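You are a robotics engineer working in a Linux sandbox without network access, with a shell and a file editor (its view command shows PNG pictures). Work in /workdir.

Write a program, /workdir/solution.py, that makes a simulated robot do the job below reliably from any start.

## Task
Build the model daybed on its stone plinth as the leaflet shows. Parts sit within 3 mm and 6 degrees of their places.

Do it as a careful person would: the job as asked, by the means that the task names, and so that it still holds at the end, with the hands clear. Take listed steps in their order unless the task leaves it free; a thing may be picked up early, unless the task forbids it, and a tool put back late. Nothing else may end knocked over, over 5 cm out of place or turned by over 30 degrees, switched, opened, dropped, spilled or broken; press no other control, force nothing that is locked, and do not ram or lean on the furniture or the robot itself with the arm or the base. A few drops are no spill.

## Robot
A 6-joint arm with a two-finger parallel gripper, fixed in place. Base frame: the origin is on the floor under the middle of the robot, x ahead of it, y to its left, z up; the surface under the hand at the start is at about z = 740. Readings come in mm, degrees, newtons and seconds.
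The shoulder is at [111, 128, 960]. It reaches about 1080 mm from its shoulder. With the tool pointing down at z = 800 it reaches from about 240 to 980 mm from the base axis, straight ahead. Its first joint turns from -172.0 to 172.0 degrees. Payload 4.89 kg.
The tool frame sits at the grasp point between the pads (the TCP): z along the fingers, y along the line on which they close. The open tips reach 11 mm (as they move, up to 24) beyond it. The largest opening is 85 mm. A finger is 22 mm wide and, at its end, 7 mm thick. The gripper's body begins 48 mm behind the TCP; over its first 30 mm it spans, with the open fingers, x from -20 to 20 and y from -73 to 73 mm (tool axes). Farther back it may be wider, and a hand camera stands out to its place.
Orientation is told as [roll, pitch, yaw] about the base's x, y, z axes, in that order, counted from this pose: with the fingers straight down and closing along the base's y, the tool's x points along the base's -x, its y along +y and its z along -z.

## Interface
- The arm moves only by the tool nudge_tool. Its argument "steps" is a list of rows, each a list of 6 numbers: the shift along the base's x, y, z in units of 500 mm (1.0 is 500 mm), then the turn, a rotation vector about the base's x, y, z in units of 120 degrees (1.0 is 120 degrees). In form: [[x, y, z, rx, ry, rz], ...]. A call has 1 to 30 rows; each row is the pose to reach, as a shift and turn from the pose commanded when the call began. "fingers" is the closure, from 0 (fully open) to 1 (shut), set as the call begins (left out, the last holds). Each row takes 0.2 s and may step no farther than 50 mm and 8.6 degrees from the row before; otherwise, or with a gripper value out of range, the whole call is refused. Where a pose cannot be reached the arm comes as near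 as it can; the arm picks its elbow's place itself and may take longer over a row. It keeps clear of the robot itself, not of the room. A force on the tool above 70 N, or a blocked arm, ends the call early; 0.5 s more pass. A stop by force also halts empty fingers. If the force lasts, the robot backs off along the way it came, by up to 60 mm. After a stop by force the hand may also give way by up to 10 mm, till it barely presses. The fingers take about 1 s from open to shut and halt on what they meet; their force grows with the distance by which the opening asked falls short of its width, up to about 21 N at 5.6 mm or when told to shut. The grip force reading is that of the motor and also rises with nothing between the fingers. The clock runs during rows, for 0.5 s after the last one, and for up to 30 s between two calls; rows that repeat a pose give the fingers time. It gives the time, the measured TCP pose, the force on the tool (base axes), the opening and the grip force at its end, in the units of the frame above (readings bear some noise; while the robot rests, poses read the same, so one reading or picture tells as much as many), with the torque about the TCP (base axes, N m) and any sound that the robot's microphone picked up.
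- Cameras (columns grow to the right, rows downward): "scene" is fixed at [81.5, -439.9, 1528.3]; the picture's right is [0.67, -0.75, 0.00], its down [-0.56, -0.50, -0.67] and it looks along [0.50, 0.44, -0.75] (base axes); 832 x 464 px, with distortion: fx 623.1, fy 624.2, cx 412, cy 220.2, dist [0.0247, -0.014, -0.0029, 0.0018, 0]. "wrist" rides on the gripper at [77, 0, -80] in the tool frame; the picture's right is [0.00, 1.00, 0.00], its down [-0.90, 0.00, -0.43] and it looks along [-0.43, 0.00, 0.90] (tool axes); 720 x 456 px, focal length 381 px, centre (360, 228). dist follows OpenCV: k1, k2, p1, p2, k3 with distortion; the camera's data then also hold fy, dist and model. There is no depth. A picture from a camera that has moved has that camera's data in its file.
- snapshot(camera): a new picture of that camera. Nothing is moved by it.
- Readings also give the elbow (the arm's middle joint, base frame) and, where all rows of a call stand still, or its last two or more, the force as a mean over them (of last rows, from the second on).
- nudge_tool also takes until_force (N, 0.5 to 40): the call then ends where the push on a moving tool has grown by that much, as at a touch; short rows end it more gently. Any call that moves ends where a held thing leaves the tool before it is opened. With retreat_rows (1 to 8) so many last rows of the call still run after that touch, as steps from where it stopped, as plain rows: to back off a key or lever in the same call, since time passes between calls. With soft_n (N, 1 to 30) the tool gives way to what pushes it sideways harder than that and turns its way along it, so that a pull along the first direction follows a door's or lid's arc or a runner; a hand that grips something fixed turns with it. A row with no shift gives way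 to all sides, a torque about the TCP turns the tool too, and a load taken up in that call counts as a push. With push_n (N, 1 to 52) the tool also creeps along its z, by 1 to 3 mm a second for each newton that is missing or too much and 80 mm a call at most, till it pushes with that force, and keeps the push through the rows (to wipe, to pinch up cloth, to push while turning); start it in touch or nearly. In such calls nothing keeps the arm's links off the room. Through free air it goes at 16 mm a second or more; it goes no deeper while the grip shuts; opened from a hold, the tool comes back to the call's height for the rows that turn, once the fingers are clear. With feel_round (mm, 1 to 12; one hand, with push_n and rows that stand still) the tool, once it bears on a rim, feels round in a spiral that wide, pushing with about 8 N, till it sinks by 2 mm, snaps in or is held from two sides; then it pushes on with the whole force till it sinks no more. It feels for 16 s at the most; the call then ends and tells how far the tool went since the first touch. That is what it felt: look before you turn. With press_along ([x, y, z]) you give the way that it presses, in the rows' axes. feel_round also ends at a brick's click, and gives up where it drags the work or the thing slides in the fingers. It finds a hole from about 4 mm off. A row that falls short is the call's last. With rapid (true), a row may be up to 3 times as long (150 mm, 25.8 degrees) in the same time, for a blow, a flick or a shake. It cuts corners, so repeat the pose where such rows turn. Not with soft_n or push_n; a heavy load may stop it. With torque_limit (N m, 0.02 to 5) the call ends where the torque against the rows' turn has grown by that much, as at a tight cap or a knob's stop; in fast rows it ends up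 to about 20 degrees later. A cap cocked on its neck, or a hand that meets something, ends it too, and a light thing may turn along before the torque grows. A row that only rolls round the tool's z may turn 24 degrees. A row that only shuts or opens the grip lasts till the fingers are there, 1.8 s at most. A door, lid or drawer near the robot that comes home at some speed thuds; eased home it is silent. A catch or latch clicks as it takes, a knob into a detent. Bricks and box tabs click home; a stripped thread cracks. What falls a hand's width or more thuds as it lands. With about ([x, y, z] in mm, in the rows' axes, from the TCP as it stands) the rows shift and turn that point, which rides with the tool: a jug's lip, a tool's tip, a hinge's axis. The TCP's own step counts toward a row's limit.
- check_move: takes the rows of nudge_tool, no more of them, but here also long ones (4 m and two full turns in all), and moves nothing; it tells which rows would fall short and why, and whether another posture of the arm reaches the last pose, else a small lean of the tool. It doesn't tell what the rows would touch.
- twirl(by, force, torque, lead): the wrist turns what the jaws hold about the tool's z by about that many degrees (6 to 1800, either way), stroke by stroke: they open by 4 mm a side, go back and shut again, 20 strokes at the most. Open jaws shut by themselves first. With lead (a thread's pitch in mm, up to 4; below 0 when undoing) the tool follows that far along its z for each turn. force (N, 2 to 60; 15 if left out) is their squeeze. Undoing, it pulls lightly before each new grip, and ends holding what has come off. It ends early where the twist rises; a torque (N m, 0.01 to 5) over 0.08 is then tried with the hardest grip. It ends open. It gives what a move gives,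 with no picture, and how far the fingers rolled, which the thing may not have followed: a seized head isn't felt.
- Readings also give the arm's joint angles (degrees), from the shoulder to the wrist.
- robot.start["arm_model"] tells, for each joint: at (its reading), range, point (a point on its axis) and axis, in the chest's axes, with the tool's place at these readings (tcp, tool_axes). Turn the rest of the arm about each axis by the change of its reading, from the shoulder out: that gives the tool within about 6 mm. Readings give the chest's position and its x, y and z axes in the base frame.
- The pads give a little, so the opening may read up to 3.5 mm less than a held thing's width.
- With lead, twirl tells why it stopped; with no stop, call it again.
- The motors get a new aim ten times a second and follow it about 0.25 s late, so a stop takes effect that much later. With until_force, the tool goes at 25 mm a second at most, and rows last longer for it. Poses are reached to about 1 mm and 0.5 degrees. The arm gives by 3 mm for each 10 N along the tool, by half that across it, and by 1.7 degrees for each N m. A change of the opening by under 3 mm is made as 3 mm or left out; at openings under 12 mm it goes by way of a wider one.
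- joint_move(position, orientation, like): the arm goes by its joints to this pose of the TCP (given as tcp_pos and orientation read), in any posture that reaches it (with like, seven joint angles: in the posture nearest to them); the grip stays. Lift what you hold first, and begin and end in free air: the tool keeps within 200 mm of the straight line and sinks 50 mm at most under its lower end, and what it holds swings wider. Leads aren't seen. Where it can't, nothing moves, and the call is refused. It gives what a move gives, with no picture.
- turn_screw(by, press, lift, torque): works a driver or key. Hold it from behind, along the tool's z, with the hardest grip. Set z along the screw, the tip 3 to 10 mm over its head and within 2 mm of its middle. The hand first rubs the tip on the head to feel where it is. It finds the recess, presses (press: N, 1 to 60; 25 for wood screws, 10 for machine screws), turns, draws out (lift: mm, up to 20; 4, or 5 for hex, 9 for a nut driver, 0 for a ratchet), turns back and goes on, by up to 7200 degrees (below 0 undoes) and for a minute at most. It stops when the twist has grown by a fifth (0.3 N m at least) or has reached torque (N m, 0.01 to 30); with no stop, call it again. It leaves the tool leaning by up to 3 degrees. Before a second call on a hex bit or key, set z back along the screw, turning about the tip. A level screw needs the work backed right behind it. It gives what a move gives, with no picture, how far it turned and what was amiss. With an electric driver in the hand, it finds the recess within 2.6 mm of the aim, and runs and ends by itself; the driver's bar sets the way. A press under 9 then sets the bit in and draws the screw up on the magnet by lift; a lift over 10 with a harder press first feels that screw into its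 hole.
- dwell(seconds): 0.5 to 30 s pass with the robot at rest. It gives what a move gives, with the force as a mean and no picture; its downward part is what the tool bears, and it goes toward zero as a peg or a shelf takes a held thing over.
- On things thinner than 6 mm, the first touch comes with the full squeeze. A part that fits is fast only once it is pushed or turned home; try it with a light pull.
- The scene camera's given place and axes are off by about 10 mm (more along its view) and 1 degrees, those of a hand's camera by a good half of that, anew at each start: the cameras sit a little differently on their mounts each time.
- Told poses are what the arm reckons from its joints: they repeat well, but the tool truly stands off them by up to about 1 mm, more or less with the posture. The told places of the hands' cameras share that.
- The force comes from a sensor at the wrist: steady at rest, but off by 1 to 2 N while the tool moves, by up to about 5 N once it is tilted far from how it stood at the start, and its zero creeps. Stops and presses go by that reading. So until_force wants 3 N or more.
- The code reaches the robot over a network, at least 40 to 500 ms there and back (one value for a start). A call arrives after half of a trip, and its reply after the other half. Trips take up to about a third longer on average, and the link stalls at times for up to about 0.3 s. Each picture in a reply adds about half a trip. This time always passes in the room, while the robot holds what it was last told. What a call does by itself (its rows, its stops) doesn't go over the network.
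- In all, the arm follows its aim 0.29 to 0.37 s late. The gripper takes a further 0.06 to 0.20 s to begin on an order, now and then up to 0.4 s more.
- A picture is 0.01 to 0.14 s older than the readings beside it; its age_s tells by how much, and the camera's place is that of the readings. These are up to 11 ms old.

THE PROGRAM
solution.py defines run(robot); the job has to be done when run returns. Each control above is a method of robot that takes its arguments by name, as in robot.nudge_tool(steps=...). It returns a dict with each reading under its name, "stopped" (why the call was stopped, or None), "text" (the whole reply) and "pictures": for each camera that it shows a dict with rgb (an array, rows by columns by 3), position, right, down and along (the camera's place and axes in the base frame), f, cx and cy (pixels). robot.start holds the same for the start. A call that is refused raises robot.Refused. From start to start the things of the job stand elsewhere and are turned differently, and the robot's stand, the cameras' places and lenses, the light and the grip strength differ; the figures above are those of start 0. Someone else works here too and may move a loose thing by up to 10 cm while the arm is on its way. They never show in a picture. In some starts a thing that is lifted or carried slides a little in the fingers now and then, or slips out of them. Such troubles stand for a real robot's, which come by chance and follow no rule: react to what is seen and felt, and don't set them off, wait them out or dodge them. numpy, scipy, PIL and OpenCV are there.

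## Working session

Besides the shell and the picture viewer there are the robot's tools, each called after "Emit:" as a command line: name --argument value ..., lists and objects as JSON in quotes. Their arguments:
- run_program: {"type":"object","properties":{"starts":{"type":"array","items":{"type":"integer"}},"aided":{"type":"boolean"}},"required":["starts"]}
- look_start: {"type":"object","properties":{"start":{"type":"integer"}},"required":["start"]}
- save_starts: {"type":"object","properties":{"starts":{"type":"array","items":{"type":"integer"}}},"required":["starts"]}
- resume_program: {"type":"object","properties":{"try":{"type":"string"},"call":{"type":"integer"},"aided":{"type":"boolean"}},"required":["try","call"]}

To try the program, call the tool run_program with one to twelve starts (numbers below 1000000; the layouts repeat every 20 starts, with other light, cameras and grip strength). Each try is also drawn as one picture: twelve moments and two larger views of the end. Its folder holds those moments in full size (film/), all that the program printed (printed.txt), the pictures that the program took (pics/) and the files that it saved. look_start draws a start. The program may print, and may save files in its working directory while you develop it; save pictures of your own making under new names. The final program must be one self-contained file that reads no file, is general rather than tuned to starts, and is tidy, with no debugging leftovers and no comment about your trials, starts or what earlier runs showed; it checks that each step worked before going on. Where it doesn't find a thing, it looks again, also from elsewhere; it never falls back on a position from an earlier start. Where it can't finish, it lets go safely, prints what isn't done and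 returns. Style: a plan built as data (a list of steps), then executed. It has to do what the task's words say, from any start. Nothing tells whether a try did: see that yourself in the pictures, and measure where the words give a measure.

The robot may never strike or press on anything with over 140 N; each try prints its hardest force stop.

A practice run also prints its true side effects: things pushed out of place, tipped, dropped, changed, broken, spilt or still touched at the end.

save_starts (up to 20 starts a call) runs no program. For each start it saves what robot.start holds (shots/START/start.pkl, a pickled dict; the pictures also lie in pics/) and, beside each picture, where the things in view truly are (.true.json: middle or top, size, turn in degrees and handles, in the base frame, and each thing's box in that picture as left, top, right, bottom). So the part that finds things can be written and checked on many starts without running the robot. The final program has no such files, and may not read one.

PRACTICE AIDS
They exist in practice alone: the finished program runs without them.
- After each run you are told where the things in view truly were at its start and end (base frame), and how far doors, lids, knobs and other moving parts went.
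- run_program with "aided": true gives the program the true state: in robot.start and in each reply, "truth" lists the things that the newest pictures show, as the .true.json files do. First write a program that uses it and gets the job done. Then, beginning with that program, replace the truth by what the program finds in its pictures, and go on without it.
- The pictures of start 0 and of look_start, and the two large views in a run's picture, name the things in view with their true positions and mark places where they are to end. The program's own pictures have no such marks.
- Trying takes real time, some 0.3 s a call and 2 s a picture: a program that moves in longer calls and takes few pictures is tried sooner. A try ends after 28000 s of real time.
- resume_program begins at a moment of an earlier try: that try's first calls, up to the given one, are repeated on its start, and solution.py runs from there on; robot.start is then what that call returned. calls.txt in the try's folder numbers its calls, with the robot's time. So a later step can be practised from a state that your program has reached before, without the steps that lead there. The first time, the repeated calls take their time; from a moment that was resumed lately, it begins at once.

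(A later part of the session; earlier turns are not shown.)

```bash
cd /workdir && cat src/i_plan.py src/j_job.py
```

```text
# ---------------------------------------------------------------- the plan

@dataclass(eq=False)
class Step:
    """One part to put in. Its place is in the plinth's frame, with y toward the daybed's back.

    It slides in over its last `depth` mm. Where the fingers can't follow it all the way, it is let
    go from one of the heights in `drops` and then pressed home. A `firm` part has no play.
    """
    name: str
    place: tuple
    yaw: float = 0.0
    depth: float = 0.0
    drops: tuple = (0.0,)
    firm: bool = False

    @property
    def kind(self):
        return KINDS[self.name]

    @property
    def seat(self):
        return pose(self.place, turn(Z, self.yaw))


# The aprons are set outward on their pins, so that they clear one another's shoulders.
PLAN = [
    *(Step('leg', (x, y, 6), depth=10, firm=True) for x, y in PINS),
    *(Step('short apron', (x, 0, 34), yaw=90, depth=21, firm=True) for x in both(PIN_X + 0.4)),
    *(Step('long apron', (0, y, 34), depth=17, firm=True) for y in both(PIN_Y + 0.6)),
    Step('seat frame', (0, 0, 56), depth=11, firm=True),
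    Step('yellow pad', (0, -19.1, 64), depth=4),
    Step('red pad', (0, 18.6, 64), depth=12, drops=(5.8,)),
    *(Step('bolster', (x, 0, 76), yaw=90) for x in both(86)),
    Step('low table', (0, 0, 76), yaw=90),
    *(Step('cushion', (x, 0, 76)) for x in both(50)),
    Step('backrest', (0, 47, 58), depth=10, firm=True),
    *(Step('armrest', (x, -5, 58), yaw=90, depth=10, drops=(0, 2, 4.2), firm=True) for x in both(106)),
]

# Looks at the plinth that calibrate the camera: turn from its bearing, elevation, distance.
CALIBRATION = [(-100, 65, 270), (-60, 85, 250), (0, 50, 290), (20, 88, 240), (90, 60, 270), (120, 85, 250)]
# Places on the bench to look at in a survey, with the elevation to look from.
SURVEY = ([(x, -370, 85) for x in range(-330, 331, 165)] + [(x, -220, 85) for x in range(330, -331, -165)]
          + [(-330, 60, 75)] + [(x, -70, 85) for x in range(-330, 331, 165)] + [(330, 60, 75)])


# ---------------------------------------------------------------- doing the job

TRIES = 9
UNSEEN = Solid([box((-300, 1300), (-1200, 900), (TABLE, TABLE + 70), colour=PLAIN)]), np.eye(4)


class Moved(Trouble):
    """Something near a point is not where it was believed to be."""

    def __init__(self, text, point):
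        super().__init__(text)
        self.point = point


class Eyes:
    """Takes the hand to where it can see, and keeps the room up to date."""

    def __init__(self, arm):
        self.arm, self.room = arm, Room(None)
        self.room.clutter = [UNSEEN]

    def travel(self, goal, opening=None, load=None):
        """Goes over to a pose. The load is a held thing and its pose in the tool frame."""
        arm, room = self.arm, self.room
        body = [hand_skin(round(gap), 6.0) for gap in (arm.gap, arm.gap if opening is None else opening)]
        if load:
            body.append(carry(load[1], load[0].kind.solid.skin(6.0)))
        chart, body = room.chart(*(load or ())[:1]), np.vstack(body).astype(np.float32)
        hub = 520 * heading(bearing((goal if room.plinth is None else room.plinth)[:3, 3]))
        path = route(arm, chart, goal, body, hub)
        if path is None:
            raise Trouble('there is no clear way')
        if not arm.follow(path + [goal], opening):
            raise Trouble('the arm was stopped on its way: ' + str(arm.reply['stopped']))
        arm.aim = arm.pose

    def look_at(self, point, distance, azimuth, elevation):
        """A view of a point, from about that direction; None if the hand can't get there."""
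        arm, chart = self.arm, self.room.chart()
        outward = bearing(point)
        for farther, lower, swing in itertools.product((0, 50, 110), (0, 8, 16, 26), (0, 0.5, 1)):
            T = aimed(point, distance + farther, azimuth + swing * wrapped(outward - azimuth), elevation - lower)
            if (arm.kin.reaches(T[None])[0] and chart.headroom([T], hand_skin(85, 6.0), 16)[0] > 16
                    and chart.over(arm.kin.solve(T[None])[1], 60).min() > 70):
                self.travel(T, 85)
                return arm.look()
        return None

    def look_round(self, point, distance, directions):
        views = [self.look_at(point, distance, bearing(point) + turned, elevation) for turned, elevation in directions]
        return [view for view in views if view]

    def spot_plinth_from(self, lookouts):
        """The plinth's rough pose, from the first of some lookouts that shows it whole."""
        for point in lookouts:
            for distance in (450, 380, 420):
                view = self.look_at(point, distance, bearing(point), 82)
                plinth, whole = spot_plinth(view) if view else (None, False)
                if plinth is None:
                    break
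                point = plinth[:3, 3]
                if whole and distance != 450:
                    return plinth, view
        raise Trouble('the plinth is not to be seen')

    def find_plinth(self):
        """Finds the plinth where the scene camera is aimed, and calibrates the hand camera on it."""
        scene = self.arm.robot.start['pictures']['scene']
        aim = scene['position'] + scene['along'] * (TABLE - scene['position'][2]) / scene['along'][2]
        aim = aim - 80 * heading(bearing(aim))
        plinth, view = self.spot_plinth_from([turn(Z, swing) @ aim for swing in (0, -20, 10, -40)])
        top = plinth[:3, 3] + 16 * Z
        views = [view] + [self.look_at(top, distance, bearing(top) + turned, elevation)
                          for turned, elevation, distance in CALIBRATION]
        self.arm.camera.seat = np.eye(4)
        plinth, misfit = calibrate(self.arm.camera, [v for v in views if v], plinth, (20, 14, 10, 8, 4, 3, 2, 2))
        log('plinth', plinth[:3, 3], bearing(plinth[:3, 0]), 'misfit', misfit, 'seat', self.arm.camera.seat[:3, 3])  #DBG
        if misfit > 0.6:
            raise Trouble('the pictures of the plinth disagree')
        self.room.plinth = pose(plinth[:3, 3], turn(Z, bearing(plinth[:3, 0])))

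    def find_bench(self):
        """Finds the bench's holders by the rails that stand in them."""
        room, views = self.room, []
        centre = room.plinth[:3, 3]
        for swings, ahead in (((-40, 0, 30), 230), ((-75, -20, 15), 160)):
            for swing in swings:
                azimuth = bearing(centre) + swing
                views.append(self.look_at(centre + ahead * heading(azimuth), 400, azimuth, 64))
            views = [view for view in views if view]
            room.bench = locate_bench(views, centre)
            if room.bench is not None:
                break
        else:
            raise Trouble('the holders are not to be seen')
        room.holders = [(solid, room.bench) for solid in HOLDERS]
        room.clutter = [UNSEEN, (WALLS, room.bench), (OTHER_KIT, room.bench), (LEAFLET, room.bench @ pose((0, 40, 0)))]
        if room.plinth[:3, 1] @ room.bench[:3, 1] < 0:
            room.plinth = room.plinth @ pose(R=turn(Z, 180))

    def survey(self):
        """Looks over the whole bench for the loose parts."""
        room = self.room
        azimuth = bearing(room.bench[:3, 1])
        views = [self.look_at(carry(room.bench, np.array([x, y, 0])), 380, azimuth, elevation)
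                 for x, y, elevation in SURVEY]
        views = [view for view in views if view]
        group = [(solid, np.eye(4)) for solid in HOLDERS]
        room.bench = fit(group, room.bench, views, SLIDING, FINE)
        room.holders = [(solid, room.bench) for solid in HOLDERS]
        leaflets = find_leaflets(views, room.bench) or [c for c in room.clutter if c[0] is LEAFLET]
        room.clutter = [(WALLS, room.bench), (OTHER_KIT, room.bench), *leaflets]
        corners = carry(room.bench, BENCH)
        self.take_stock(views, Grid(corners.min(0), corners.max(0), 3.0))

    def look_again(self, point):
        """Looks closely round a point where things are not as believed."""
        point = np.array([*point[:2], TABLE + 10])
        views = self.look_round(point, 300, ((-70, 76), (0, 86), (70, 76), (0, 58)))
        self.take_stock(views, around(point, 210, 3.0))

    def take_stock(self, views, grid):
        """Checks the loose things in a patch against views, and searches it for those that are missing."""
        room = self.room
        points = grid.points(*np.indices(grid.shape))
        for thing in room.loose():
            if ((thing.middle > points[0, 0]) & (thing.middle < points[-1, -1]))[:2].all():
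                if len(best_views(*thing.placed, views)) >= 3:
                    T, score = pin_down(thing.kind, thing.kind.flips(thing.pose), views, room.solids(thing))
                    log('  check', thing.kind.name, thing.middle, apart(T, thing.pose), score)  #DBG
                    thing.pose = settled(thing.kind.solid, T)
                    if score < LIKELY:
                        room.things.remove(thing)
        hull = Hull(views, [thing.placed for thing in room.things] + [(OTHER_KIT, room.bench)])
        allowed = grid.relief(room.clutter) < TABLE + 5
        model = grid.relief([(PLINTH, room.plinth)] + [t.placed for t in room.things if t.built]) - TABLE
        for lift, kind in itertools.product([0, *sorted({16, round(float(np.percentile(model[model > 0], 70)))})]
                                            if model.any() else [0], KINDS.values()):
            if room.missing(kind):
                where = allowed & (model > 0) if lift else allowed
                for T, score in search(kind, room.missing(kind), hull, grid, where, room.solids(), lift):
                    room.things.append(Thing(kind, settled(kind.solid, T)))
                    hull.explain(kind.solid, T)
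                    log('  found', kind.name, room.things[-1].middle, round(bearing(T[:3, 0])), 'tilt', round(slope(T[:3, 2])), score)  #DBG
        log('  missing', [kind.name for kind in KINDS.values() if room.missing(kind)])  #DBG

    def sight_model(self, views, reaches, held=None):
        """Brings the plinth, with all that is built on it, to where the views show it."""
        room = self.room
        firm = [thing for thing in room.things if thing.built and thing.built.firm]
        group = alone(PLINTH) + [(thing.kind.solid, inverse(room.plinth) @ thing.pose) for thing in firm]
        others = near_by(PLINTH, room.plinth, [t.placed for t in room.things if t not in firm and t is not held], 70)
        others += [held.placed] if held else []
        T = fit(group, room.plinth, views, SLIDING, reaches, others)
        score = likeness(group, T, views, others)
        log('    model', step_between(room.plinth, T)[:3], apart(room.plinth, T)[1], score)  #DBG
        if score < 0.3:
            return False
        room.move_model(T)
        return True

    def find_model(self):
        """Finds the plinth anew, after it was moved."""
        room = self.room
        centre = room.plinth[:3, 3]
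        views = self.look_round(centre, 380, ((-40, 80), (40, 80)))
        if not self.sight_model(views, COARSE + FINE):
            plinth, _ = self.spot_plinth_from([centre, turn(Z, -15) @ centre])
            room.move_model(min((plinth, plinth @ pose(R=turn(Z, 180))), key=lambda T: apart(T, room.plinth)[1]))
            views = self.look_round(plinth[:3, 3], 300, ((-40, 80), (40, 80)))
            if not self.sight_model(views, (20, 14) + COARSE + FINE):
                raise Trouble('the plinth is not to be seen')


class Hands:
    """Takes things, puts them in and pushes them, checking each act."""

    def __init__(self, eyes):
        self.eyes, self.arm, self.room = eyes, eyes.arm, eyes.room
        self.move, self.hold, self.source, self.clearness = None, None, None, 0.0

    def rise(self, height, opening=None):
        arm = self.arm
        start = shifted(arm.aim, min(height, 14) * Z)
        return arm.follow(straight(arm.aim, start, 7) + straight(start, shifted(arm.aim, height * Z), 30), opening)

    def trim(self, wanted):
        """Takes out what the joints' friction left of a move, arriving from above."""
        arm = self.arm
        aim = stepped(arm.aim, step_between(arm.pose, wanted))
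        arm.follow(straight(arm.aim, shifted(aim, 3 * Z)) + [aim, aim])

    def lower(self, target, free, force=5.0):
        """Goes straight down to a pose, feeling its way for the last bit. Returns how far short it ends."""
        arm = self.arm
        above = shifted(target, min(free, arm.pose[2, 3] - target[2, 3]) * Z)
        if apart(arm.pose, above)[0] > 1 and not arm.line(above, 25, rest=1):
            raise Trouble('the hand was stopped: ' + str(arm.reply['stopped']))
        if np.linalg.norm((above - arm.pose)[:2, 3]) > 0.9:
            self.trim(above)
        return self.press(target[2, 3], force)

    def press(self, z, force):
        arm = self.arm
        arm.line(shifted(arm.aim, (z - arm.pose[2, 3]) * Z), 3.0, until_force=force)
        return arm.pose[2, 3] - z

    def confirm(self, thing):
        """Checks from above that a thing is where it was believed to be, and refines its pose."""
        room, group, views = self.room, alone(thing.kind.solid), [self.arm.look()]
        others = near_by(*thing.placed, room.solids(thing))
        T, score = refit(group, thing.kind.flips(thing.pose), views, SLIDING, others)
        distance, angle = apart(T, thing.pose)
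        log('    confirm', step_between(thing.pose, T)[:3], angle, score)  #DBG
        if score < LIKELY:
            raise Moved(f'the {thing.kind.name} is not where it was', thing.middle)
        thing.pose = T
        if distance > 3 or angle > 5:
            raise Trouble(f'the {thing.kind.name} lies a little differently')

    def take(self, move):
        arm, thing, grip = self.arm, move.thing, move.grip
        self.eyes.travel(shifted(thing.pose @ grip.tool, HOVER * Z), move.take_gap)
        self.confirm(thing)
        target = thing.pose @ grip.tool
        tips = carry(target, hand_skin(move.take_gap))[:, 2].min()
        short = self.lower(target, carry(thing.pose, thing.kind.solid.corners)[:, 2].max() - tips + 5)
        if short > 2.5:
            self.rise(HOVER)
            raise Moved(f'the fingers met something over the {thing.kind.name}', thing.middle)
        if arm.reply['stopped']:
            arm.line(shifted(arm.aim, 1.5 * Z))
        arm.follow([arm.aim] * 2, 0)
        error = step_between(np.eye(4), inverse(arm.pose) @ target)
        log('    took', 'short', short, 'error', error[:3], 'gap', arm.gap, 'force', arm.force)  #DBG
        self.move, self.source = move, arm.pose
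        self.hold = stepped(np.eye(4), error * (1, 0, 1, 0, 1, 0)) @ inverse(grip.tool)
        self.check_hold()
        self.rise(HOVER)
        self.check_hold()
        self.clearness = 0.6
        self.clearness = self.sight_held(arm.look(), 0.02)

    def check_hold(self):
        arm, move = self.arm, self.move
        if abs(arm.gap + 0.5 - move.grip.width) > 3:
            point = carry(arm.pose @ self.hold, move.thing.kind.solid.middle)
            self.move = None
            self.room.things.remove(move.thing)
            self.rise(HOVER, move.take_gap)
            raise Moved(f'the {move.thing.kind.name} is not in the fingers', point)

    def sight_held(self, view, doubt=0.08):
        """Measures how the held thing sits between the pads.

        It may sink and tip there at any time. As the background can mislead, any other shift is
        only believed if it fits better by the `doubt`.
        """
        thing, grip = self.move.thing, self.move.grip
        closing = view.tool[:3, 1]
        level = unit(np.cross(closing, -Z))
        tips = pose(carry(view.tool, tip_reach(grip.width) * Z), np.array([level, closing, np.cross(level, closing)]).T)
        group = [(thing.kind.solid, inverse(tips) @ view.tool @ self.hold)]
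        axes = np.kron(np.eye(2), tips[:3, :3])
        sinking, shifting = (axes @ stiffness(*spread) @ axes.T for spread in (
            ((0.03, 0.03, 2), (0.02, 3, 0.02)), ((1.5, 0.5, 1.5), (0.4, 3, 0.4))))
        before = likeness(group, tips, [view])
        T, score = refit(group, [tips], [view], sinking)
        if score < self.clearness - 0.15:
            starts = [tips @ pose(sunk * Z, turn(Y, tipped)) for sunk in (0, 3, 7) for tipped in (0, -6, 6, -15, 15)]
            T, score = refit(group, starts, [view], sinking)
        other, other_score = refit(group, [T], [view], shifting)
        if other_score > score + doubt:
            T, score = other, other_score
        log('    held', step_between(np.eye(4), inverse(tips) @ T) * (1, 1, 1, 57, 57, 57), before, score, other_score)  #DBG
        if score > before + doubt / 4:
            self.hold = inverse(view.tool) @ T @ group[0][1]
        thing.pose = view.tool @ self.hold
        return max(score, before)

    def carry_to(self, goal):
        """Brings the held thing to a pose."""
        try:
            self.eyes.travel(goal @ inverse(self.hold), load=(self.move.thing, self.hold))
        finally:
            self.check_hold()

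    def let_go(self, opening, height=HOVER):
        arm, thing = self.arm, self.move.thing
        thing.pose, self.move = arm.pose @ self.hold, None
        arm.follow([arm.aim] * 2, opening)
        self.rise(height)

    def set_down(self, goal, opening):
        """Stands the held thing on what is under this pose."""
        self.carry_to(shifted(goal, HOVER * Z))
        self.sight_held(self.arm.look())
        short = self.lower(shifted(goal @ inverse(self.hold), -2 * Z), 20, force=4.0) - 2
        log('    set down', short, self.arm.force)  #DBG
        self.let_go(opening)

    def line_up(self, seat, height, reaches, tolerance):
        """Brings the held thing to a height over its seat, by what the camera shows of both."""
        arm, thing = self.arm, self.move.thing
        corners = thing.kind.solid.corners
        for _ in range(4):
            view = arm.look()
            self.sight_held(view)
            if not self.eyes.sight_model([view], reaches, thing):
                raise Moved('the plinth is not where it was', None)
            wanted = shifted(self.room.plinth @ seat, height * Z)
            miss = (carry(wanted, corners) - carry(arm.pose @ self.hold, corners))[corners[:, 2] < 18]
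            log('    miss', np.abs(miss).max(0))  #DBG
            if np.linalg.norm(miss[:, :2], axis=1).max() < tolerance:
                break
            self.trim(wanted @ inverse(self.hold))
            self.check_hold()
            reaches = FINE

    def put_in(self, step):
        """Lowers the held thing into its seat and lets go."""
        arm, room, move = self.arm, self.room, self.move
        thing = move.thing
        seat = inverse(room.plinth) @ move.goal
        clear = -room.close_up(move.goal[:3, 3], thing).headroom([move.goal], thing.kind.solid.skin(3.0), 6)[0]
        high = max(clear, step.depth) + 14
        self.carry_to(shifted(move.goal, high * Z))
        self.line_up(seat, high, COARSE + FINE, 2.0)
        for attempt in range(4):
            low = max(step.depth, move.drop) + 3.5
            arm.line(shifted(room.plinth @ seat, low * Z) @ inverse(self.hold), 4.0, rest=1, until_force=6)
            self.line_up(seat, low, FINE, 0.6)
            if attempt:
                arm.line(shifted(arm.aim, 1.2 * heading(120 * attempt)))
            home = (room.plinth @ seat @ inverse(self.hold))[2, 3] + move.drop
            beyond = 0.0 if move.drop else 3.0
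            short = self.press(home - beyond, 9.0 if step.firm else 4.0) - beyond
            log('    in', 'short', short, 'force', arm.force, 'at', step_between(room.plinth @ seat, arm.pose @ self.hold) * (1, 1, 1, 57, 57, 57))  #DBG
            self.check_hold()
            if short < 1.8:
                break
            self.rise(low + 3 - move.drop - short)
        else:
            raise Trouble(f'the {step.name} does not go in')
        self.let_go(move.leave_gap, 25 if move.drop else HOVER)
        thing.pose, thing.built = room.plinth @ seat, step
        if move.drop:
            self.press_home(thing, thing.pose @ move.grip.tool)

    def press_home(self, thing, tool):
        """Presses on a part with the shut finger tips, where they held it."""
        tips = carry(tool, tip_reach(12) * Z)
        top = around(tips, 6, 1.0).relief([thing.placed]).max()
        tool = shifted(tool, (top - carry(tool, hand_skin(0))[:, 2].min()) * Z)
        self.arm.line(shifted(tool, 14 * Z), rest=5, opening=0)
        short = self.lower(shifted(tool, -3 * Z), 12, force=7.0) - 3
        log('    pressed', short, self.arm.force)  #DBG
        self.rise(HOVER)

    def shove(self, thing, start, end, there):
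        arm = self.arm
        offset = inverse(thing.pose) @ start
        self.eyes.travel(shifted(start, HOVER * Z), 70)
        way = (end - start)[:3, 3]
        if self.lower(thing.pose @ offset, 22, force=4.0) < 2.5:
            arm.line(shifted(arm.aim, way), 5.0, until_force=10)
            arm.line(shifted(arm.aim, -4 * unit(way)))
            thing.pose = there
        self.rise(HOVER)
        self.eyes.look_again(thing.middle)


class Builder:
    """Works through the plan, and deals with what goes wrong."""

    def __init__(self, robot):
        self.arm = Arm(robot)
        self.eyes = Eyes(self.arm)
        self.hands, self.room = Hands(self.eyes), self.eyes.room

    def persist(self, act, *arguments):
        """Repeats an act till it says that it is done."""
        trouble = None
        for _ in range(TRIES):
            try:
                if trouble:
                    self.recover(trouble)
                trouble = None
                if act(*arguments) is not False:
                    return
            except Trouble as caught:
                print('Trying again:', caught)
                trouble = caught
        raise trouble or Trouble('it cannot be brought into a good position')

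    def recover(self, trouble):
        self.put_back()
        if isinstance(trouble, Moved):
            if trouble.point is None:
                self.eyes.find_model()
            else:
                self.eyes.look_again(trouble.point)

    def put_back(self):
        hands = self.hands
        if hands.move:
            hands.rise(30)
            hands.set_down(hands.source @ hands.hold, hands.move.take_gap)

    def seat_of(self, step):
        """Where a step's part belongs; on the seat frame that goes by where the frame has come to lie."""
        frames = [thing for thing in self.room.things if thing.built and thing.kind.solid is FRAME]
        return (frames[0].pose @ inverse(frames[0].built.seat) if frames else self.room.plinth) @ step.seat

    def mount(self, step):
        """One go at a step. False if it only made ready for the next go."""
        room, kin = self.room, self.arm.kin
        if not room.loose(step.kind):
            self.eyes.survey()
            if not room.loose(step.kind):
                raise Trouble(f'no {step.name} is to be seen')
        goals, move = step.kind.twins(self.seat_of(step)), None
        for thing in room.loose(step.kind):
            move = plan_move(kin, room, thing, goals, step.drops, limit=move.cost if move else np.inf) or move
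        log('STEP', step.name, step.place, move and describe(move))  #DBG
        if move is None or move.cost > 1.5 + 0.4 * move.drop:
            if self.make_ready(step, goals, move):
                return False
        self.hands.take(move)
        self.hands.put_in(step)
        self.inspect(move.thing)
        return True

    def make_ready(self, step, goals, move):
        """Pushes a part into the clear, sets it down better or clears what is in its way, if that helps."""
        room, kin = self.room, self.arm.kin
        things = [move.thing] if move else room.loose(step.kind)
        for thing in things:
            shove = plan_shove(kin, room, thing)
            if shove and plan_move(kin, room, Thing(thing.kind, shove[2]), goals, step.drops, [thing],
                                   move.cost - 1 if move else np.inf):
                log('  shove')  #DBG
                self.hands.shove(thing, *shove)
                return True
        if move:
            return False
        neighbours = [other for thing in things for other in room.loose() if other not in things
                      and near_by(*thing.placed, [other.placed], 70) and plan_parking(kin, room, thing, [other])]
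        for thing in things + neighbours:
            parking = plan_parking(kin, room, thing)
            if parking:
                log('  park', thing.kind.name, describe(parking))  #DBG
                self.hands.take(parking)
                self.hands.set_down(parking.goal, parking.leave_gap)
                self.eyes.look_again(thing.middle)
                return True
        raise Moved(f'there is no way to take the {step.name}', things[0].middle)

    def inspect(self, thing):
        """Checks that a part that was let go lies in its place."""
        room, group, views = self.room, alone(thing.kind.solid), [self.arm.look()]
        self.eyes.sight_model(views, FINE)
        others = room.solids(thing)
        T = fit(group, thing.pose, views, stiffness((4, 4, 1), (1, 1, 5)), (8, 6) + FINE, others)
        score = likeness(group, T, views, others)
        log('    inspect', step_between(thing.pose, T) * (1, 1, 1, 57, 57, 57), likeness(group, thing.pose, views, others), score)  #DBG

    def build(self):
        done = 0
        try:
            for act in (self.eyes.find_plinth, self.eyes.find_bench, self.eyes.survey):
                self.persist(act)
            for step in PLAN:
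                self.persist(self.mount, step)
                done += 1
        except Trouble as trouble:
            print(f'Giving up: {trouble}. Not put in:', ', '.join(step.name for step in PLAN[done:]))
            self.put_back()
        self.hands.rise(HOVER)


def run(robot):
    Builder(robot).build()
```

```bash
cd /workdir && cat src/f_find.py src/g_room.py
```

```text
# ---------------------------------------------------------------- finding things

SURE, LIKELY = 0.7, 0.45


class Grid:
    """Square cells over a patch of the table."""

    def __init__(self, low, high, cell):
        self.low, self.cell = np.array(low[:2], float), cell
        self.shape = tuple(np.ceil((np.array(high[:2]) - self.low) / cell).astype(int)[::-1] + 1)

    def cells(self, points):
        """Rows and columns of points; those outside go to the border."""
        return tuple(np.clip((points[..., i] - self.low[i]) / self.cell + 0.5, 0, self.shape[1 - i] - 1)
                     .astype(np.intp) for i in (1, 0))

    def points(self, rows, columns, z=TABLE):
        return np.stack(np.broadcast_arrays(self.low[0] + columns * self.cell,
                                            self.low[1] + rows * self.cell, z), axis=-1)

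    def warp(self, view, image, z):
        """What a view shows at each cell, were it at this height."""
        T = inverse(view.place)
        K = np.array([[view.f, 0, view.centre[0]], [0, view.f, view.centre[1]], [0, 0, 1]])
        H = K @ np.c_[T[:3, :2] * self.cell, carry(T, np.r_[self.low, z])]
        return cv2.warpPerspective(image, H, self.shape[::-1], flags=cv2.INTER_LINEAR | cv2.WARP_INVERSE_MAP)

    def relief(self, solids):
        """The height of the solids' tops in each cell."""
        heights = np.full(self.shape, TABLE, np.float32)
        for solid, T in solids:
            for piece in solid.pieces:
                corners = carry(T, piece.corners)
                (r0, r1), (c0, c1) = self.cells(np.array([corners.min(0), corners.max(0)]))
                normals = piece.normals @ T[:3, :3].T
                offsets = piece.offsets + normals @ T[:3, 3] + 0.4 * self.cell * np.hypot(*normals[:, :2].T)
                up = np.where(np.abs(normals[:, 2]) < 1e-4, 1e-4, normals[:, 2])
                z = (offsets - self.points(*np.mgrid[r0:r1 + 1, c0:c1 + 1], 0) @ normals.T) / up
                top = np.minimum(z[..., up > 0].min(-1), corners[:, 2].max())
                patch = heights[r0:r1 + 1, c0:c1 + 1]
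                np.maximum(patch, np.where(top >= z[..., up < 0].max(-1), top, TABLE), out=patch)
        return heights


def around(centre, radius, cell):
    return Grid(centre[:2] - radius, centre[:2] + radius, cell)


def disc(radius):
    """A round kernel; the radius is in cells."""
    n = int(radius)
    return (np.hypot(*np.mgrid[-n:n + 1, -n:n + 1]) <= radius + 0.3).astype(np.uint8)


def spot_plinth(view):
    """The pose of the largest patch of stone in a view, and whether it has the plinth's size."""
    grid = Grid((-200, -900), (1000, 700), 2.5)
    stone = grid.warp(view, view.colours[..., 2] * view.free, TABLE + 14) > 0.5
    stone = cv2.morphologyEx(stone.astype(np.uint8), cv2.MORPH_OPEN, np.ones((5, 5), np.uint8))
    count, labels, stats, _ = cv2.connectedComponentsWithStats(stone)
    found = []
    for label in range(1, count):
        points = grid.points(*np.nonzero(labels == label))[:, :2].astype(np.float32)
        (x, y), size, angle = cv2.minAreaRect(points)
        share = stats[label, cv2.CC_STAT_AREA] * grid.cell ** 2 / (260 * 140)
        if share > 0.15 and max(size) < 310 and min(size) < 190 and 250 < np.hypot(x, y) < 950:
            whole = abs(max(size) - 262) < 22 and abs(min(size) - 142) < 18
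            found.append((share, pose((x, y, TABLE), turn(Z, angle + 90 * (size[1] > size[0]))), whole))
    return max(found, key=lambda f: f[0])[1:] if found else (None, False)


class Hull:
    """Where a set of views shows red or yellow that no known thing accounts for."""

    def __init__(self, views, known):
        self.views = views
        self.images = [np.dstack([v.colours[..., :2], v.free]) * v.free[..., None] for v in views]
        for solid, T in known:
            self.explain(solid, T)

    def explain(self, solid, T):
        for view, image in zip(self.views, self.images):
            view.blot(image, solid.pieces, T, 2)

    def slice(self, grid, z, fewest=2):
        """Red and yellow at a height: near 1 where all views agree."""
        total = sum(grid.warp(view, image, z) for view, image in zip(self.views, self.images))
        return (total[..., :2] / np.maximum(total[..., 2:], fewest - 0.1)) ** 3


def resting(solid, R, place, z=TABLE):
    """The pose of a solid so turned, with its middle over a place and its lowest point at a height."""
    corners = solid.corners @ R.T
    middle = (corners.min(0) + corners.max(0)) / 2
    return pose((place[0] - middle[0], place[1] - middle[1], z - corners[:, 2].min()), R)


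def settled(solid, T):
    """A pose that all but rests on the table, brought to rest on it."""
    gap = carry(T, solid.corners)[:, 2].min() - TABLE
    return shifted(T, -gap * Z) if gap < 1.6 and np.abs(T[2, :3]).max() > 0.999 else T


def outline_kernels(solid, R, cell):
    """For each colour, a kernel that answers to the solid's outline as seen from above."""
    grid = around(np.zeros(2), cell * np.ceil((solid.radius + 10) / cell), cell / 2)
    T = resting(solid, R, (0, 0))
    channels = CHANNEL[solid.colours]
    masks = {c: grid.relief([(Solid([p for p, k in zip(solid.pieces, channels) if k == c]), T)]) > TABLE + 1
             for c in set(channels)}
    whole = np.any(list(masks.values()), axis=0).astype(np.uint8)
    ring = cv2.dilate(whole, disc(7 / grid.cell)) - cv2.dilate(whole, disc(1.5 / grid.cell))
    return {c: np.float32(mask / whole.sum() - 0.7 * ring / ring.sum()) for c, mask in masks.items()}


def guesses(kind, hull, grid, allowed, lift):
    """Rough poses of a kind's parts, the likeliest first, grouped by the place that they account for."""
    solid, peaks = kind.solid, []
    for R in kind.rests:
        z = TABLE + lift + min(0.7 * np.ptp(solid.corners @ R[2]), 30)
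        colours = np.maximum(hull.slice(grid, z), hull.slice(grid, z + 9)) * allowed[..., None]
        kernels = outline_kernels(solid, R, grid.cell)
        size = len(next(iter(kernels.values())))
        reach = np.hypot(*np.ptp(solid.corners @ R[:2].T, axis=0)) / 2
        yaws = np.linspace(0, 180, int(np.pi * reach / 5) + 1, endpoint=False)
        best, best_yaw = np.zeros(grid.shape, np.float32), np.zeros(grid.shape)
        for yaw in yaws:
            M = cv2.getRotationMatrix2D((size // 2,) * 2, -yaw, 1)
            score = 0
            for channel, kernel in kernels.items():
                kernel = cv2.blur(cv2.warpAffine(kernel, M, (size, size)), (2, 2))[::2, ::2] * 4
                score = score + cv2.filter2D(colours[..., channel], -1, kernel, borderType=cv2.BORDER_CONSTANT)
            best_yaw[score > best] = yaw
            best = np.maximum(best, score)
        for row, column in np.argwhere((best > 0.25) & (best >= cv2.dilate(best, disc(4)))):
            peaks.append((best[row, column], grid.points(row, column), best_yaw[row, column], R))
    groups = []
    for score, place, yaw, R in sorted(peaks, key=lambda peak: -peak[0]):
        group = next((g for g in groups if np.linalg.norm(g[1] - place) < 18), None)
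        if group is None:
            groups.append(group := (score, place, []))
        for T in (resting(solid, turn(Z, yaw + flip) @ R, place, TABLE + lift) for flip in (0, 180)):
            if score > 0.6 * group[0] and not any(same_pose(kind, T, other, 14, 12) for other in group[2]):
                group[2].append(T)
    return [poses for _, _, poses in groups]


def same_pose(kind, A, B, distance, angle):
    middle = pose(kind.solid.middle)
    return any(np.all(np.less(apart(A @ middle, twin @ middle), (distance, angle))) for twin in kind.twins(B))


def best_views(solid, T, views, count=5):
    """Views that show a solid well, from directions as different as may be."""
    points = carry(T, solid.corners)
    middle = carry(T, solid.middle)
    rated = []
    for view in views:
        sight = view.place[:3, 3] - middle
        shown = view.shows(view.project(points)[0]).mean()
        if shown > 0.3:
            rated.append((shown ** 2 / np.linalg.norm(sight), unit(sight), view))
    chosen = []
    while rated and len(chosen) < count:
        chosen.append(max(rated, key=lambda r: r[0] * min([0.6] + [np.linalg.norm(r[1] - c[1]) for c in chosen])))
        rated = [r for r in rated if r is not chosen[-1]]
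    return [view for _, _, view in chosen]


def near_by(solid, T, solids, reach=50):
    """Those of the solids that come near one."""
    points = carry(T, solid.skin(10.0))
    return [(other, place) for other, place in solids
            if other.distance(carry(inverse(place), points)).min() < reach]


def pin_down(kind, poses, views, solids, thorough=False):
    """The best of some rough poses after fitting, and its likeness. Its tilt is kept if that will do."""
    group = alone(kind.solid)
    views, others = best_views(kind.solid, poses[0], views), near_by(kind.solid, poses[0], solids)
    if len(views) < 2:
        return poses[0], 0.0

    def rated(T, prior, reaches, handicap=0.0):
        T = fit(group, T, views, prior, reaches, others)
        return T, likeness(group, T, views, others) - handicap

    kept = sorted((rated(T, UNTILTED, COARSE) for T in poses), key=lambda pair: -pair[1])
    tried = [rated(kept[0][0], UNTILTED, (2, 2))]
    if tried[0][1] > 0.12:
        tried += [rated(T, FREE, (8, 6) + FINE, 0.04) for T, _ in kept[:3]]
    best = max(tried, key=lambda pair: pair[1])
    if thorough and 0.25 < best[1] < SURE:
        middle, lengthwise = pose(kind.solid.middle), np.eye(3)[np.argmax(kind.solid.high - kind.solid.low)]
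        starts = [(T @ pose(by * lengthwise), UNTILTED, 0.0) for T, _ in kept[:4] for by in both(9)]
        best = max(best, *(rated(T, prior, COARSE + FINE, cost) for T, prior, cost in starts), key=lambda pair: pair[1])
        for axis, angle in itertools.product(np.eye(3), both(22)):
            if best[1] < SURE:
                T = best[0] @ middle @ pose(R=turn(axis, angle)) @ inverse(middle)
                best = max(best, rated(T, FREE, COARSE + FINE, 0.04), key=lambda pair: pair[1])
    return best


def search(kind, count, hull, grid, allowed, solids, lift=0.0):
    """Up to so many parts of a kind, as poses with their likeness."""
    found, groups = [], guesses(kind, hull, grid, allowed, lift)[:count + 3]
    for poses in groups:
        found.append(pin_down(kind, poses, hull.views, solids))
        if DEBUG: print('   ', kind.name, len(poses), carry(found[-1][0], kind.solid.middle).round(), round(slope(found[-1][0][:3, 2])), round(found[-1][1], 2))  #DBG
        if sum(score > SURE for _, score in found) >= count:
            break
    if sum(score > 0.6 for _, score in found) < count:
        for index in sorted(range(len(found)), key=lambda i: -found[i][1])[:count + 1]:
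            if found[index][1] < 0.6:
                found[index] = pin_down(kind, [found[index][0], *groups[index]], hull.views, solids, True)
                if DEBUG: print('     thorough', carry(found[index][0], kind.solid.middle).round(), round(slope(found[index][0][:3, 2])), round(found[index][1], 2))  #DBG
    chosen = []
    for T, score in sorted(found, key=lambda pair: -pair[1]):
        taken = [(kind.solid, other) for other, _ in chosen] + [s for s in solids if s[0].colours[0] != PLAIN]
        if score > LIKELY and not near_by(kind.solid, T, taken, -3):
            chosen.append((T, score))
    return chosen[:count]


def locate_bench(views, centre):
    """The bench's pose, by a rail that stands in its holder; None if no holders bear one out."""
    hull, grid = Hull(views, []), around(centre, 520, 3.0)
    everywhere, group = np.ones(grid.shape, bool), [(solid, np.eye(4)) for solid in HOLDERS]
    best = 0.35, None
    for name, places in RACKED.items():
        kind = KINDS[name]
        for T, _ in search(replace(kind, rests=kind.rests[:1]), kind.count + 1, hull, grid, everywhere, []):
            for (x, y, yaw), flip in itertools.product(places, (0, 180)):
                bench = pose((*T[:2, 3], TABLE), turn(Z, bearing(T[:3, 0]) + flip - yaw)) @ pose((-x, -y, 0))
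                if (centre - bench[:3, 3]) @ bench[:3, 1] < -100:
                    bench = fit(group, bench, views, SLIDING, (5,) + FINE)
                    best = max(best, (likeness(group, bench, views), bench), key=lambda pair: pair[0])
                    if DEBUG: print('bench', name, bench[:3, 3].round(), round(likeness(group, bench, views), 2))  #DBG
        if best[0] > SURE:
            break
    return best[1]


def find_leaflets(views, bench):
    """The leaflets at the back of the bench, by their pale lower edges."""
    corners = carry(bench, BENCH)
    grid = Grid(corners.min(0) - 200, corners.max(0) + 200, 3.0)
    seen = sum(grid.warp(v, np.dstack([v.colours[..., 3] * v.free, v.free]), TABLE + 2) for v in views)
    pale = (seen[..., 0] + 0.05) / (seen[..., 1] + 0.1)
    edge, side = np.linspace(-204, 204, 24), np.linspace(6, 60, 8)
    inner, outer = (np.array([(x, -5 * s, 0) for x in edge]
                             + [(k * (210 + 6 * s), y, 0) for k in (-1, 1) for y in side]) for s in (-1, 1))
    found = []
    for xs in (np.arange(-200, 200, 4), np.arange(600, 850, 4)):
        places = carry(bench, np.array([(x, y, 0) for x in xs for y in np.arange(-20, 120, 4)]))
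        rated = []
        for yaw in range(-20, 21, 2):
            R = bench[:3, :3] @ turn(Z, yaw)
            score = (pale[grid.cells(places[:, None] + inner @ R.T)]
                     - pale[grid.cells(places[:, None] + outer @ R.T)]).mean(1)
            rated.append((score.max(), pose(places[score.argmax()], R)))
        score, T = max(rated, key=lambda pair: pair[0])
        if DEBUG: print('leaflet', round(score, 2), carry(inverse(bench), T[:3, 3]).round(), round(bearing((inverse(bench) @ T)[:3, 0])))  #DBG
        if score > 0.12:
            found.append((LEAFLET, T))
    return found


DEBUG = False  #DBG
# ---------------------------------------------------------------- the room

@dataclass(eq=False)
class Thing:
    """A part of the kit, where it is believed to be, and the step that has built it in."""
    kind: Kind
    pose: np.ndarray
    built: object = None

    @property
    def placed(self):
        return self.kind.solid, self.pose

    @property
    def middle(self):
        return carry(self.pose, self.kind.solid.middle)


class Relief:
    """The heights of what stands on a patch of the table."""

    def __init__(self, grid, solids):
        self.grid, self.layers = grid, {0: grid.relief(solids)}

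    def layer(self, margin):
        if margin not in self.layers:
            self.layers[margin] = cv2.dilate(self.layers[0], disc(margin / self.grid.cell))
        return self.layers[margin]

    def over(self, points, margin):
        """How high points are over all that stands within a margin of them."""
        return points[..., 2] - self.layer(margin)[self.grid.cells(points)]

    def headroom(self, poses, points, margin):
        """The least such height, for a body of points at each of some poses."""
        poses = np.asarray(poses, np.float32)
        return self.over(points @ poses[:, :3, :3].transpose(0, 2, 1) + poses[:, None, :3, 3], margin).min(1)

    def tightness(self, T, points):
        """The cost of bringing a body straight down to a pose; infinite if it would touch."""
        world = carry(T, points)
        return next((cost for margin, cost in ((6, 0), (3, 0.4), (1.2, 1.2))
                     if self.over(world, margin).min() > 1.0), np.inf)


class Room:
    """What is known of the bench and all that stands on it."""

    def __init__(self, plinth):
        self.plinth, self.bench = plinth, None
        self.holders, self.clutter, self.things = [], [], []

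    def solids(self, *without):
        return ([(PLINTH, self.plinth)] * (self.plinth is not None) + self.holders + self.clutter
                + [thing.placed for thing in self.things if thing not in without])

    def loose(self, kind=None):
        return [thing for thing in self.things if not thing.built and kind in (None, thing.kind)]

    def missing(self, kind):
        return kind.count - sum(thing.kind is kind for thing in self.things)

    def move_model(self, plinth):
        for thing in self.things:
            if thing.built:
                thing.pose = plinth @ inverse(self.plinth) @ thing.pose
        self.plinth = plinth

    def chart(self, *without):
        return Relief(Grid((-300, -1200), (1300, 900), 4.0), self.solids(*without))

    def close_up(self, point, *without):
        return Relief(around(point, 270, 1.0), self.solids(*without))

    def on_bench(self, points):
        local = carry(inverse(self.bench), points)
        return ((local >= BENCH.min(0)) & (local <= BENCH.max(0)))[..., :2].all(-1)

    def free_spots(self, thing, count=4):
        """Roomy places on the table, well within reach, to set a thing down."""
        chart = self.chart(thing)
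        points = chart.grid.points(*np.indices(chart.grid.shape))
        free = (chart.layer(0) < TABLE + 1) & self.on_bench(points)
        room = np.minimum(ndimage.distance_transform_edt(free) * chart.grid.cell, thing.kind.solid.radius + 70)
        reach = np.hypot(points[..., 0], points[..., 1])
        merit = room - np.abs(reach - 620) / 12 - np.linalg.norm(points - thing.middle, axis=2) / 60
        merit[(reach < 380) | (reach > 880) | (room < thing.kind.solid.radius + 8)] = -np.inf
        spots = []
        while len(spots) < count and np.isfinite(merit.max()):
            spots.append(points.reshape(-1, 3)[merit.argmax()])
            merit[np.linalg.norm(points - spots[-1], axis=2) < 70] = -np.inf
        return spots


def route(arm, chart, goal, body, hub):
    """Poses that take a body up, across and down to the goal, as clear of everything as may be."""
    start, best = arm.aim, (np.inf, None)

    def raised(T, height, inward):
        return shifted(T, max(height - T[2, 3], 0) * Z + inward * unit((hub - T[:3, 3]) * (1, 1, 0)))

    def rise(T, via):
        """Straight up for the first bit, so that the hand is free before it moves aside."""
        return [T, shifted(T, min(via[2, 3] - T[2, 3], 30) * Z), via]

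    low = min(start[2, 3], goal[2, 3])
    options = itertools.product(low + np.array([0, 40, 80, 130, 190, 260, 340]), *[(0, 70, 160)] * 2)
    for height, out, back in sorted(options, key=lambda o: o[0] + o[1] + o[2]):
        cost = (height - low + out + back) / 100
        if cost >= best[0]:
            break
        up, down = rise(start, raised(start, height, out)), rise(goal, raised(goal, height, back))[::-1]
        if not arm.kin.reaches(np.array(up[1:] + down)).all():
            continue
        up, down = ([T for a, b in zip(leg, leg[1:]) if apart(a, b)[0] > 1 for T in straight(a, b)]
                    for leg in (up, down))
        first, last = raised(start, height, out), raised(goal, height, back)
        path = up + up[-1:] + arm.swing(first, last) + [last] * bool(down) + down
        poses = np.array(path)
        if arm.kin.reaches(poses).all() and chart.over(arm.kin.solve(poses)[1], 60).min() > 60:
            cost += 0.6 * (chart.headroom(poses, body, 16) < 16).sum()
            if cost < best[0] and chart.headroom(poses, body, 0).min() > 2:
                best = cost, path
    return best[1]
```

```bash
cd /workdir && cat src/h_grip.py w/dbg.py w/lg.sh; ls runs
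```

```text
# ---------------------------------------------------------------- choosing a grip

HOVER = 60.0
STEEPEST = 62.0


@dataclass(eq=False)
class Grip:
    """The tool's pose in the frame of the part that it holds."""
    tool: np.ndarray
    width: float
    cost: float


@dataclass
class Move:
    """A thing, the grip to take it by and the pose to leave it in; it is let go `drop` above that."""
    cost: float
    thing: Thing
    grip: Grip
    goal: np.ndarray
    take_gap: float
    leave_gap: float
    drop: float


@functools.cache
def grips_of(kind, rough):
    """The grips, rough or not, in which the pads get a fair hold of a part."""
    solid, grips = kind.solid, []
    centre = solid.skin(3.0).mean(0)
    for pinch in [pinch for pinch in kind.pinches if pinch.rough == rough]:
        closing, other = np.eye(3)[pinch.axis], np.eye(3)[1 - pinch.axis]
        reach = tip_reach(pinch.width)
        pad = np.array([(x, pinch.width / 2 - 1.3, reach - z) for x in np.arange(-10, 11, 2.0)
                        for z in np.arange(0.5, 30)])
        fingers = Solid(finger_pieces(round(pinch.width + 3))).skin(2.5)
        for lean, side in itertools.product(range(-180, 180, 10), (0, 180)):
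            R = turn(closing, lean) @ turn(Z, side + 90 * (1 - pinch.axis)) @ DOWN
            for spot, height in itertools.product(pinch.spots, pinch.heights):
                tool = pose(spot * other + height * Z - reach * R[:, 2], R)
                touched = carry(tool, pad)
                touched = touched[solid.distance(touched) < 0]
                if len(touched) >= 7 and solid.distance(carry(tool, fingers)).min() > 0.8:
                    lever = np.linalg.norm(np.cross(touched.mean(0) - centre, closing))
                    facing = 0.004 * spot * (other @ R[:, 0])
                    grips.append(Grip(tool, pinch.width, pinch.cost + 12 / len(touched) + lever / 100 - facing))
    return grips


def tilt_cost(tools):
    """Upright tools with level jaws cost least; those too steep to come down from above are ruled out."""
    tilt = np.degrees(np.arccos(np.clip(-tools[:, 2, 2], -1, 1)))
    return np.where((tilt < STEEPEST) & (np.abs(tools[:, 2, 1]) < 0.35), (tilt / 35) ** 2 + tilt / 50, np.inf)


def reach_cost(kin, chart, tools):
    """The cost of having the tool at these poses and over them; infinite where the arm can't."""
    cost = tilt_cost(tools)
    for rise in (0, HOVER + 15):
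        lifted = tools + pose(rise * Z) - np.eye(4)
        q, links, _ = kin.solve(lifted)
        cost += np.where(kin.reaches(lifted) & (chart.over(links, 60).min(1) > 60), 0, np.inf)
    return cost + ramp(-q[:, 2], -35, -12) + 0.4 * ramp(np.abs(q[:, 5]), 120, 169)


def jaw_room(relief, solid, T, grip, spares):
    """The cheapest opening at which the hand can come down on a part or leave it: (cost, opening)."""
    tool, back = T @ grip.tool, T[2, :3]
    shut = relief.tightness(tool, hand_skin(round(grip.width)))
    best = np.inf, None
    for spare, cost in spares:
        gap = min(round(grip.width + spare), 85)
        if shut + cost < best[0]:
            cost += max(shut, relief.tightness(tool, hand_skin(gap)))
            hand = carry(grip.tool, hand_skin(gap, 4.0))
            hand = hand[np.linalg.norm(hand - solid.middle, axis=1) < solid.radius + 45]
            if cost < best[0] and all(solid.distance(hand + rise * back).min() > 0.8 for rise in (0, 6, 14, 26, 40)):
                best = cost, gap
    return best


TAKING, LEAVING = ((18, 0), (12, 0.15), (7, 0.5)), ((12, 0), (6, 0.2))


def plan_move(kin, room, thing, goals, drops=(0,), without=(), limit=np.inf, rough=False):
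    """The best way to bring a thing to one of some poses, or None. Things in `without` count as gone."""
    solid, grips = thing.kind.solid, grips_of(thing.kind, False) + (grips_of(thing.kind, True) if rough else [])
    tools, chart = np.array([grip.tool for grip in grips]), room.chart(thing, *without)
    costs = reach_cost(kin, chart, thing.pose @ tools) + [grip.cost for grip in grips]
    usable = np.flatnonzero(np.isfinite(costs))
    if not len(usable) or not len(goals):
        return None
    costs = costs[usable, None] + np.array([reach_cost(kin, chart, goal @ tools[usable]) for goal in goals]).T

    @functools.cache
    def relief(x, y):
        return room.close_up(np.array([x, y]), thing, *without)

    @functools.cache
    def taking(grip):
        return jaw_room(relief(*thing.middle[:2]), solid, thing.pose, grip, TAKING)

    best = None
    for index in np.argsort(costs, axis=None):
        row, column = np.unravel_index(index, costs.shape)
        grip, goal = grips[usable[row]], goals[column]
        if costs[row, column] >= limit:
            break
        take_cost, take_gap = taking(grip)
        for drop in drops:
            cost = costs[row, column] + take_cost + 0.4 * drop
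            if cost < limit:
                there = relief(*np.round(carry(goal, solid.middle)[:2], -1))
                leave_cost, leave_gap = jaw_room(there, solid, shifted(goal, drop * Z), grip, LEAVING)
                if cost + leave_cost < limit:
                    limit = cost + leave_cost
                    best = Move(limit, thing, grip, goal, take_gap, leave_gap, drop)
    return best


def plan_parking(kin, room, thing, without=()):
    """A way to set a thing down on a free spot, as near upright as can be managed."""
    spots = room.free_spots(thing)
    for R in thing.kind.parks:
        goals = [resting(thing.kind.solid, turn(Z, yaw) @ R, spot) for spot in spots for yaw in range(0, 360, 30)]
        move = plan_move(kin, room, thing, goals, without=without, rough=True)
        if move:
            return move
    return None


def plan_shove(kin, room, thing):
    """Tool poses between which the open finger tips push a flat thing sideways into the clear."""
    solid, relief, chart = thing.kind.solid, room.close_up(thing.middle, thing), room.chart(thing)
    hand, best = hand_skin(70), (np.inf, None)
    if solid.high[2] > 16 or slope(thing.pose[:3, 2]) > 5:
        return None
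    for side, lean, camera, length in itertools.product((-1, 1), (0, 15, 25, 35, 45), (0, 180), (20, 30, 45)):
        way = unit(side * thing.pose[:3, 1] * (1, 1, 0))
        R = turn(np.cross(Z, way), lean) @ turn(Z, bearing(way) + camera) @ DOWN
        points = hand @ R.T
        points[:, 2] += (height := 2.5 - points[:, 2].min())
        front = (points[points[:, 2] < solid.high[2]] @ way).max()
        start = pose(thing.middle * (1, 1, 0) + (TABLE + height) * Z - (solid.high[1] + front + 3) * way, R)
        swept = [shifted(start, way * (length + 3) * t) for t in (0, 0.5, 1)]
        there = shifted(thing.pose, length * way)
        cost = (reach_cost(kin, chart, np.array(swept)).max() + max(relief.tightness(T, hand) for T in swept)
                + relief.tightness(shifted(there, 2 * Z), solid.skin(4.0)))
        if cost < np.inf:
            cost += min(grip.cost + jaw_room(relief, solid, there, grip, TAKING)[0]
                        for grip in grips_of(thing.kind, False) if grip.tool[2, 2] < -0.999)
            if cost - length / 200 < best[0]:
                best = cost - length / 200, (swept[0], swept[-1], there)
    return best[1]




import pickle, time  #DBG
np.set_printoptions(precision=2, suppress=True, linewidth=200)
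_LOG = open('log.txt', 'w')
_T = [0.0, 0]
def _fmt(a):
    if isinstance(a, (float, np.floating)): return '%.2f' % a
    if isinstance(a, tuple): return '(' + ' '.join(map(_fmt, a)) + ')'
    return str(a)
def log(*a):
    _LOG.write('%6.1f #%03d ' % tuple(_T) + ' '.join(map(_fmt, a)) + '\n'); _LOG.flush()
def describe(m):
    a, b = m.thing.pose @ m.grip.tool, m.goal @ m.grip.tool
    tip = m.grip.tool[:3, 3] + tip_reach(m.grip.width) * m.grip.tool[:3, 2]
    return f"from {m.thing.middle.round()} cost {m.cost:.1f} w{m.grip.width:.0f} tip{tip.round().astype(int).tolist()} tilt {slope(-a[:3,2]):.0f}/{slope(-b[:3,2]):.0f} gaps {m.take_gap}/{m.leave_gap} drop {m.drop}"
_read, _look, _print = Arm.read, Arm.look, print
_STATE = open('state.pkl', 'wb')
_B = []
def _r(self, reply):
    _T[0] = reply['t']; _read(self, reply)
    if reply.get('stopped') and 'grown' not in reply['stopped'] and 'touch' not in reply['stopped']: log('  !stopped', reply['stopped'][:150])
    if reply.get('sound') : log('  !sound', reply['sound'])
def _l(self):
    v = _look(self); _T[1] += 1
    b = _B[0]; room = b.room
    pickle.dump(dict(n=_T[1], t=_T[0], told=v.told, gap=v.gap, seat=self.camera.seat, tint=self.camera.tint, pose=self.pose, plinth=room.plinth, bench=room.bench,
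                     things=[(t.kind.name, t.pose, PLAN.index(t.built) if t.built else None) for t in room.things],
                     held=b.hands.move and (b.hands.move.thing.kind.name, b.hands.hold, b.hands.move.grip.width, b.hands.move.goal)), _STATE); _STATE.flush()
    return v
Arm.read, Arm.look = _r, _l
def print(*a):
    log('PRINT', *a); _print(*a)
def run(robot):
    _B.append(Builder(robot)); _B[0].build(); log('END cpu', time.process_time())
#!/bin/sh
# lg.sh run from to pattern
awk -v a=${2:-0} -v b=${3:-99999} '$1>=a && $1<=b' runs/$1*/log.txt | grep -v 'changed by as much' | grep -E "${4:-.}" | sed 's/  */ /g; s/\[ /[/g; s/^ //' | cut -c1-${5:-140}
002_start1
003_start0
004_start0
005_start0
006_start0
007_start0
008_start0
009_start0
009_start1
009_start4
009_start7
010_start0
010_start15
011_start0
011_start12
```

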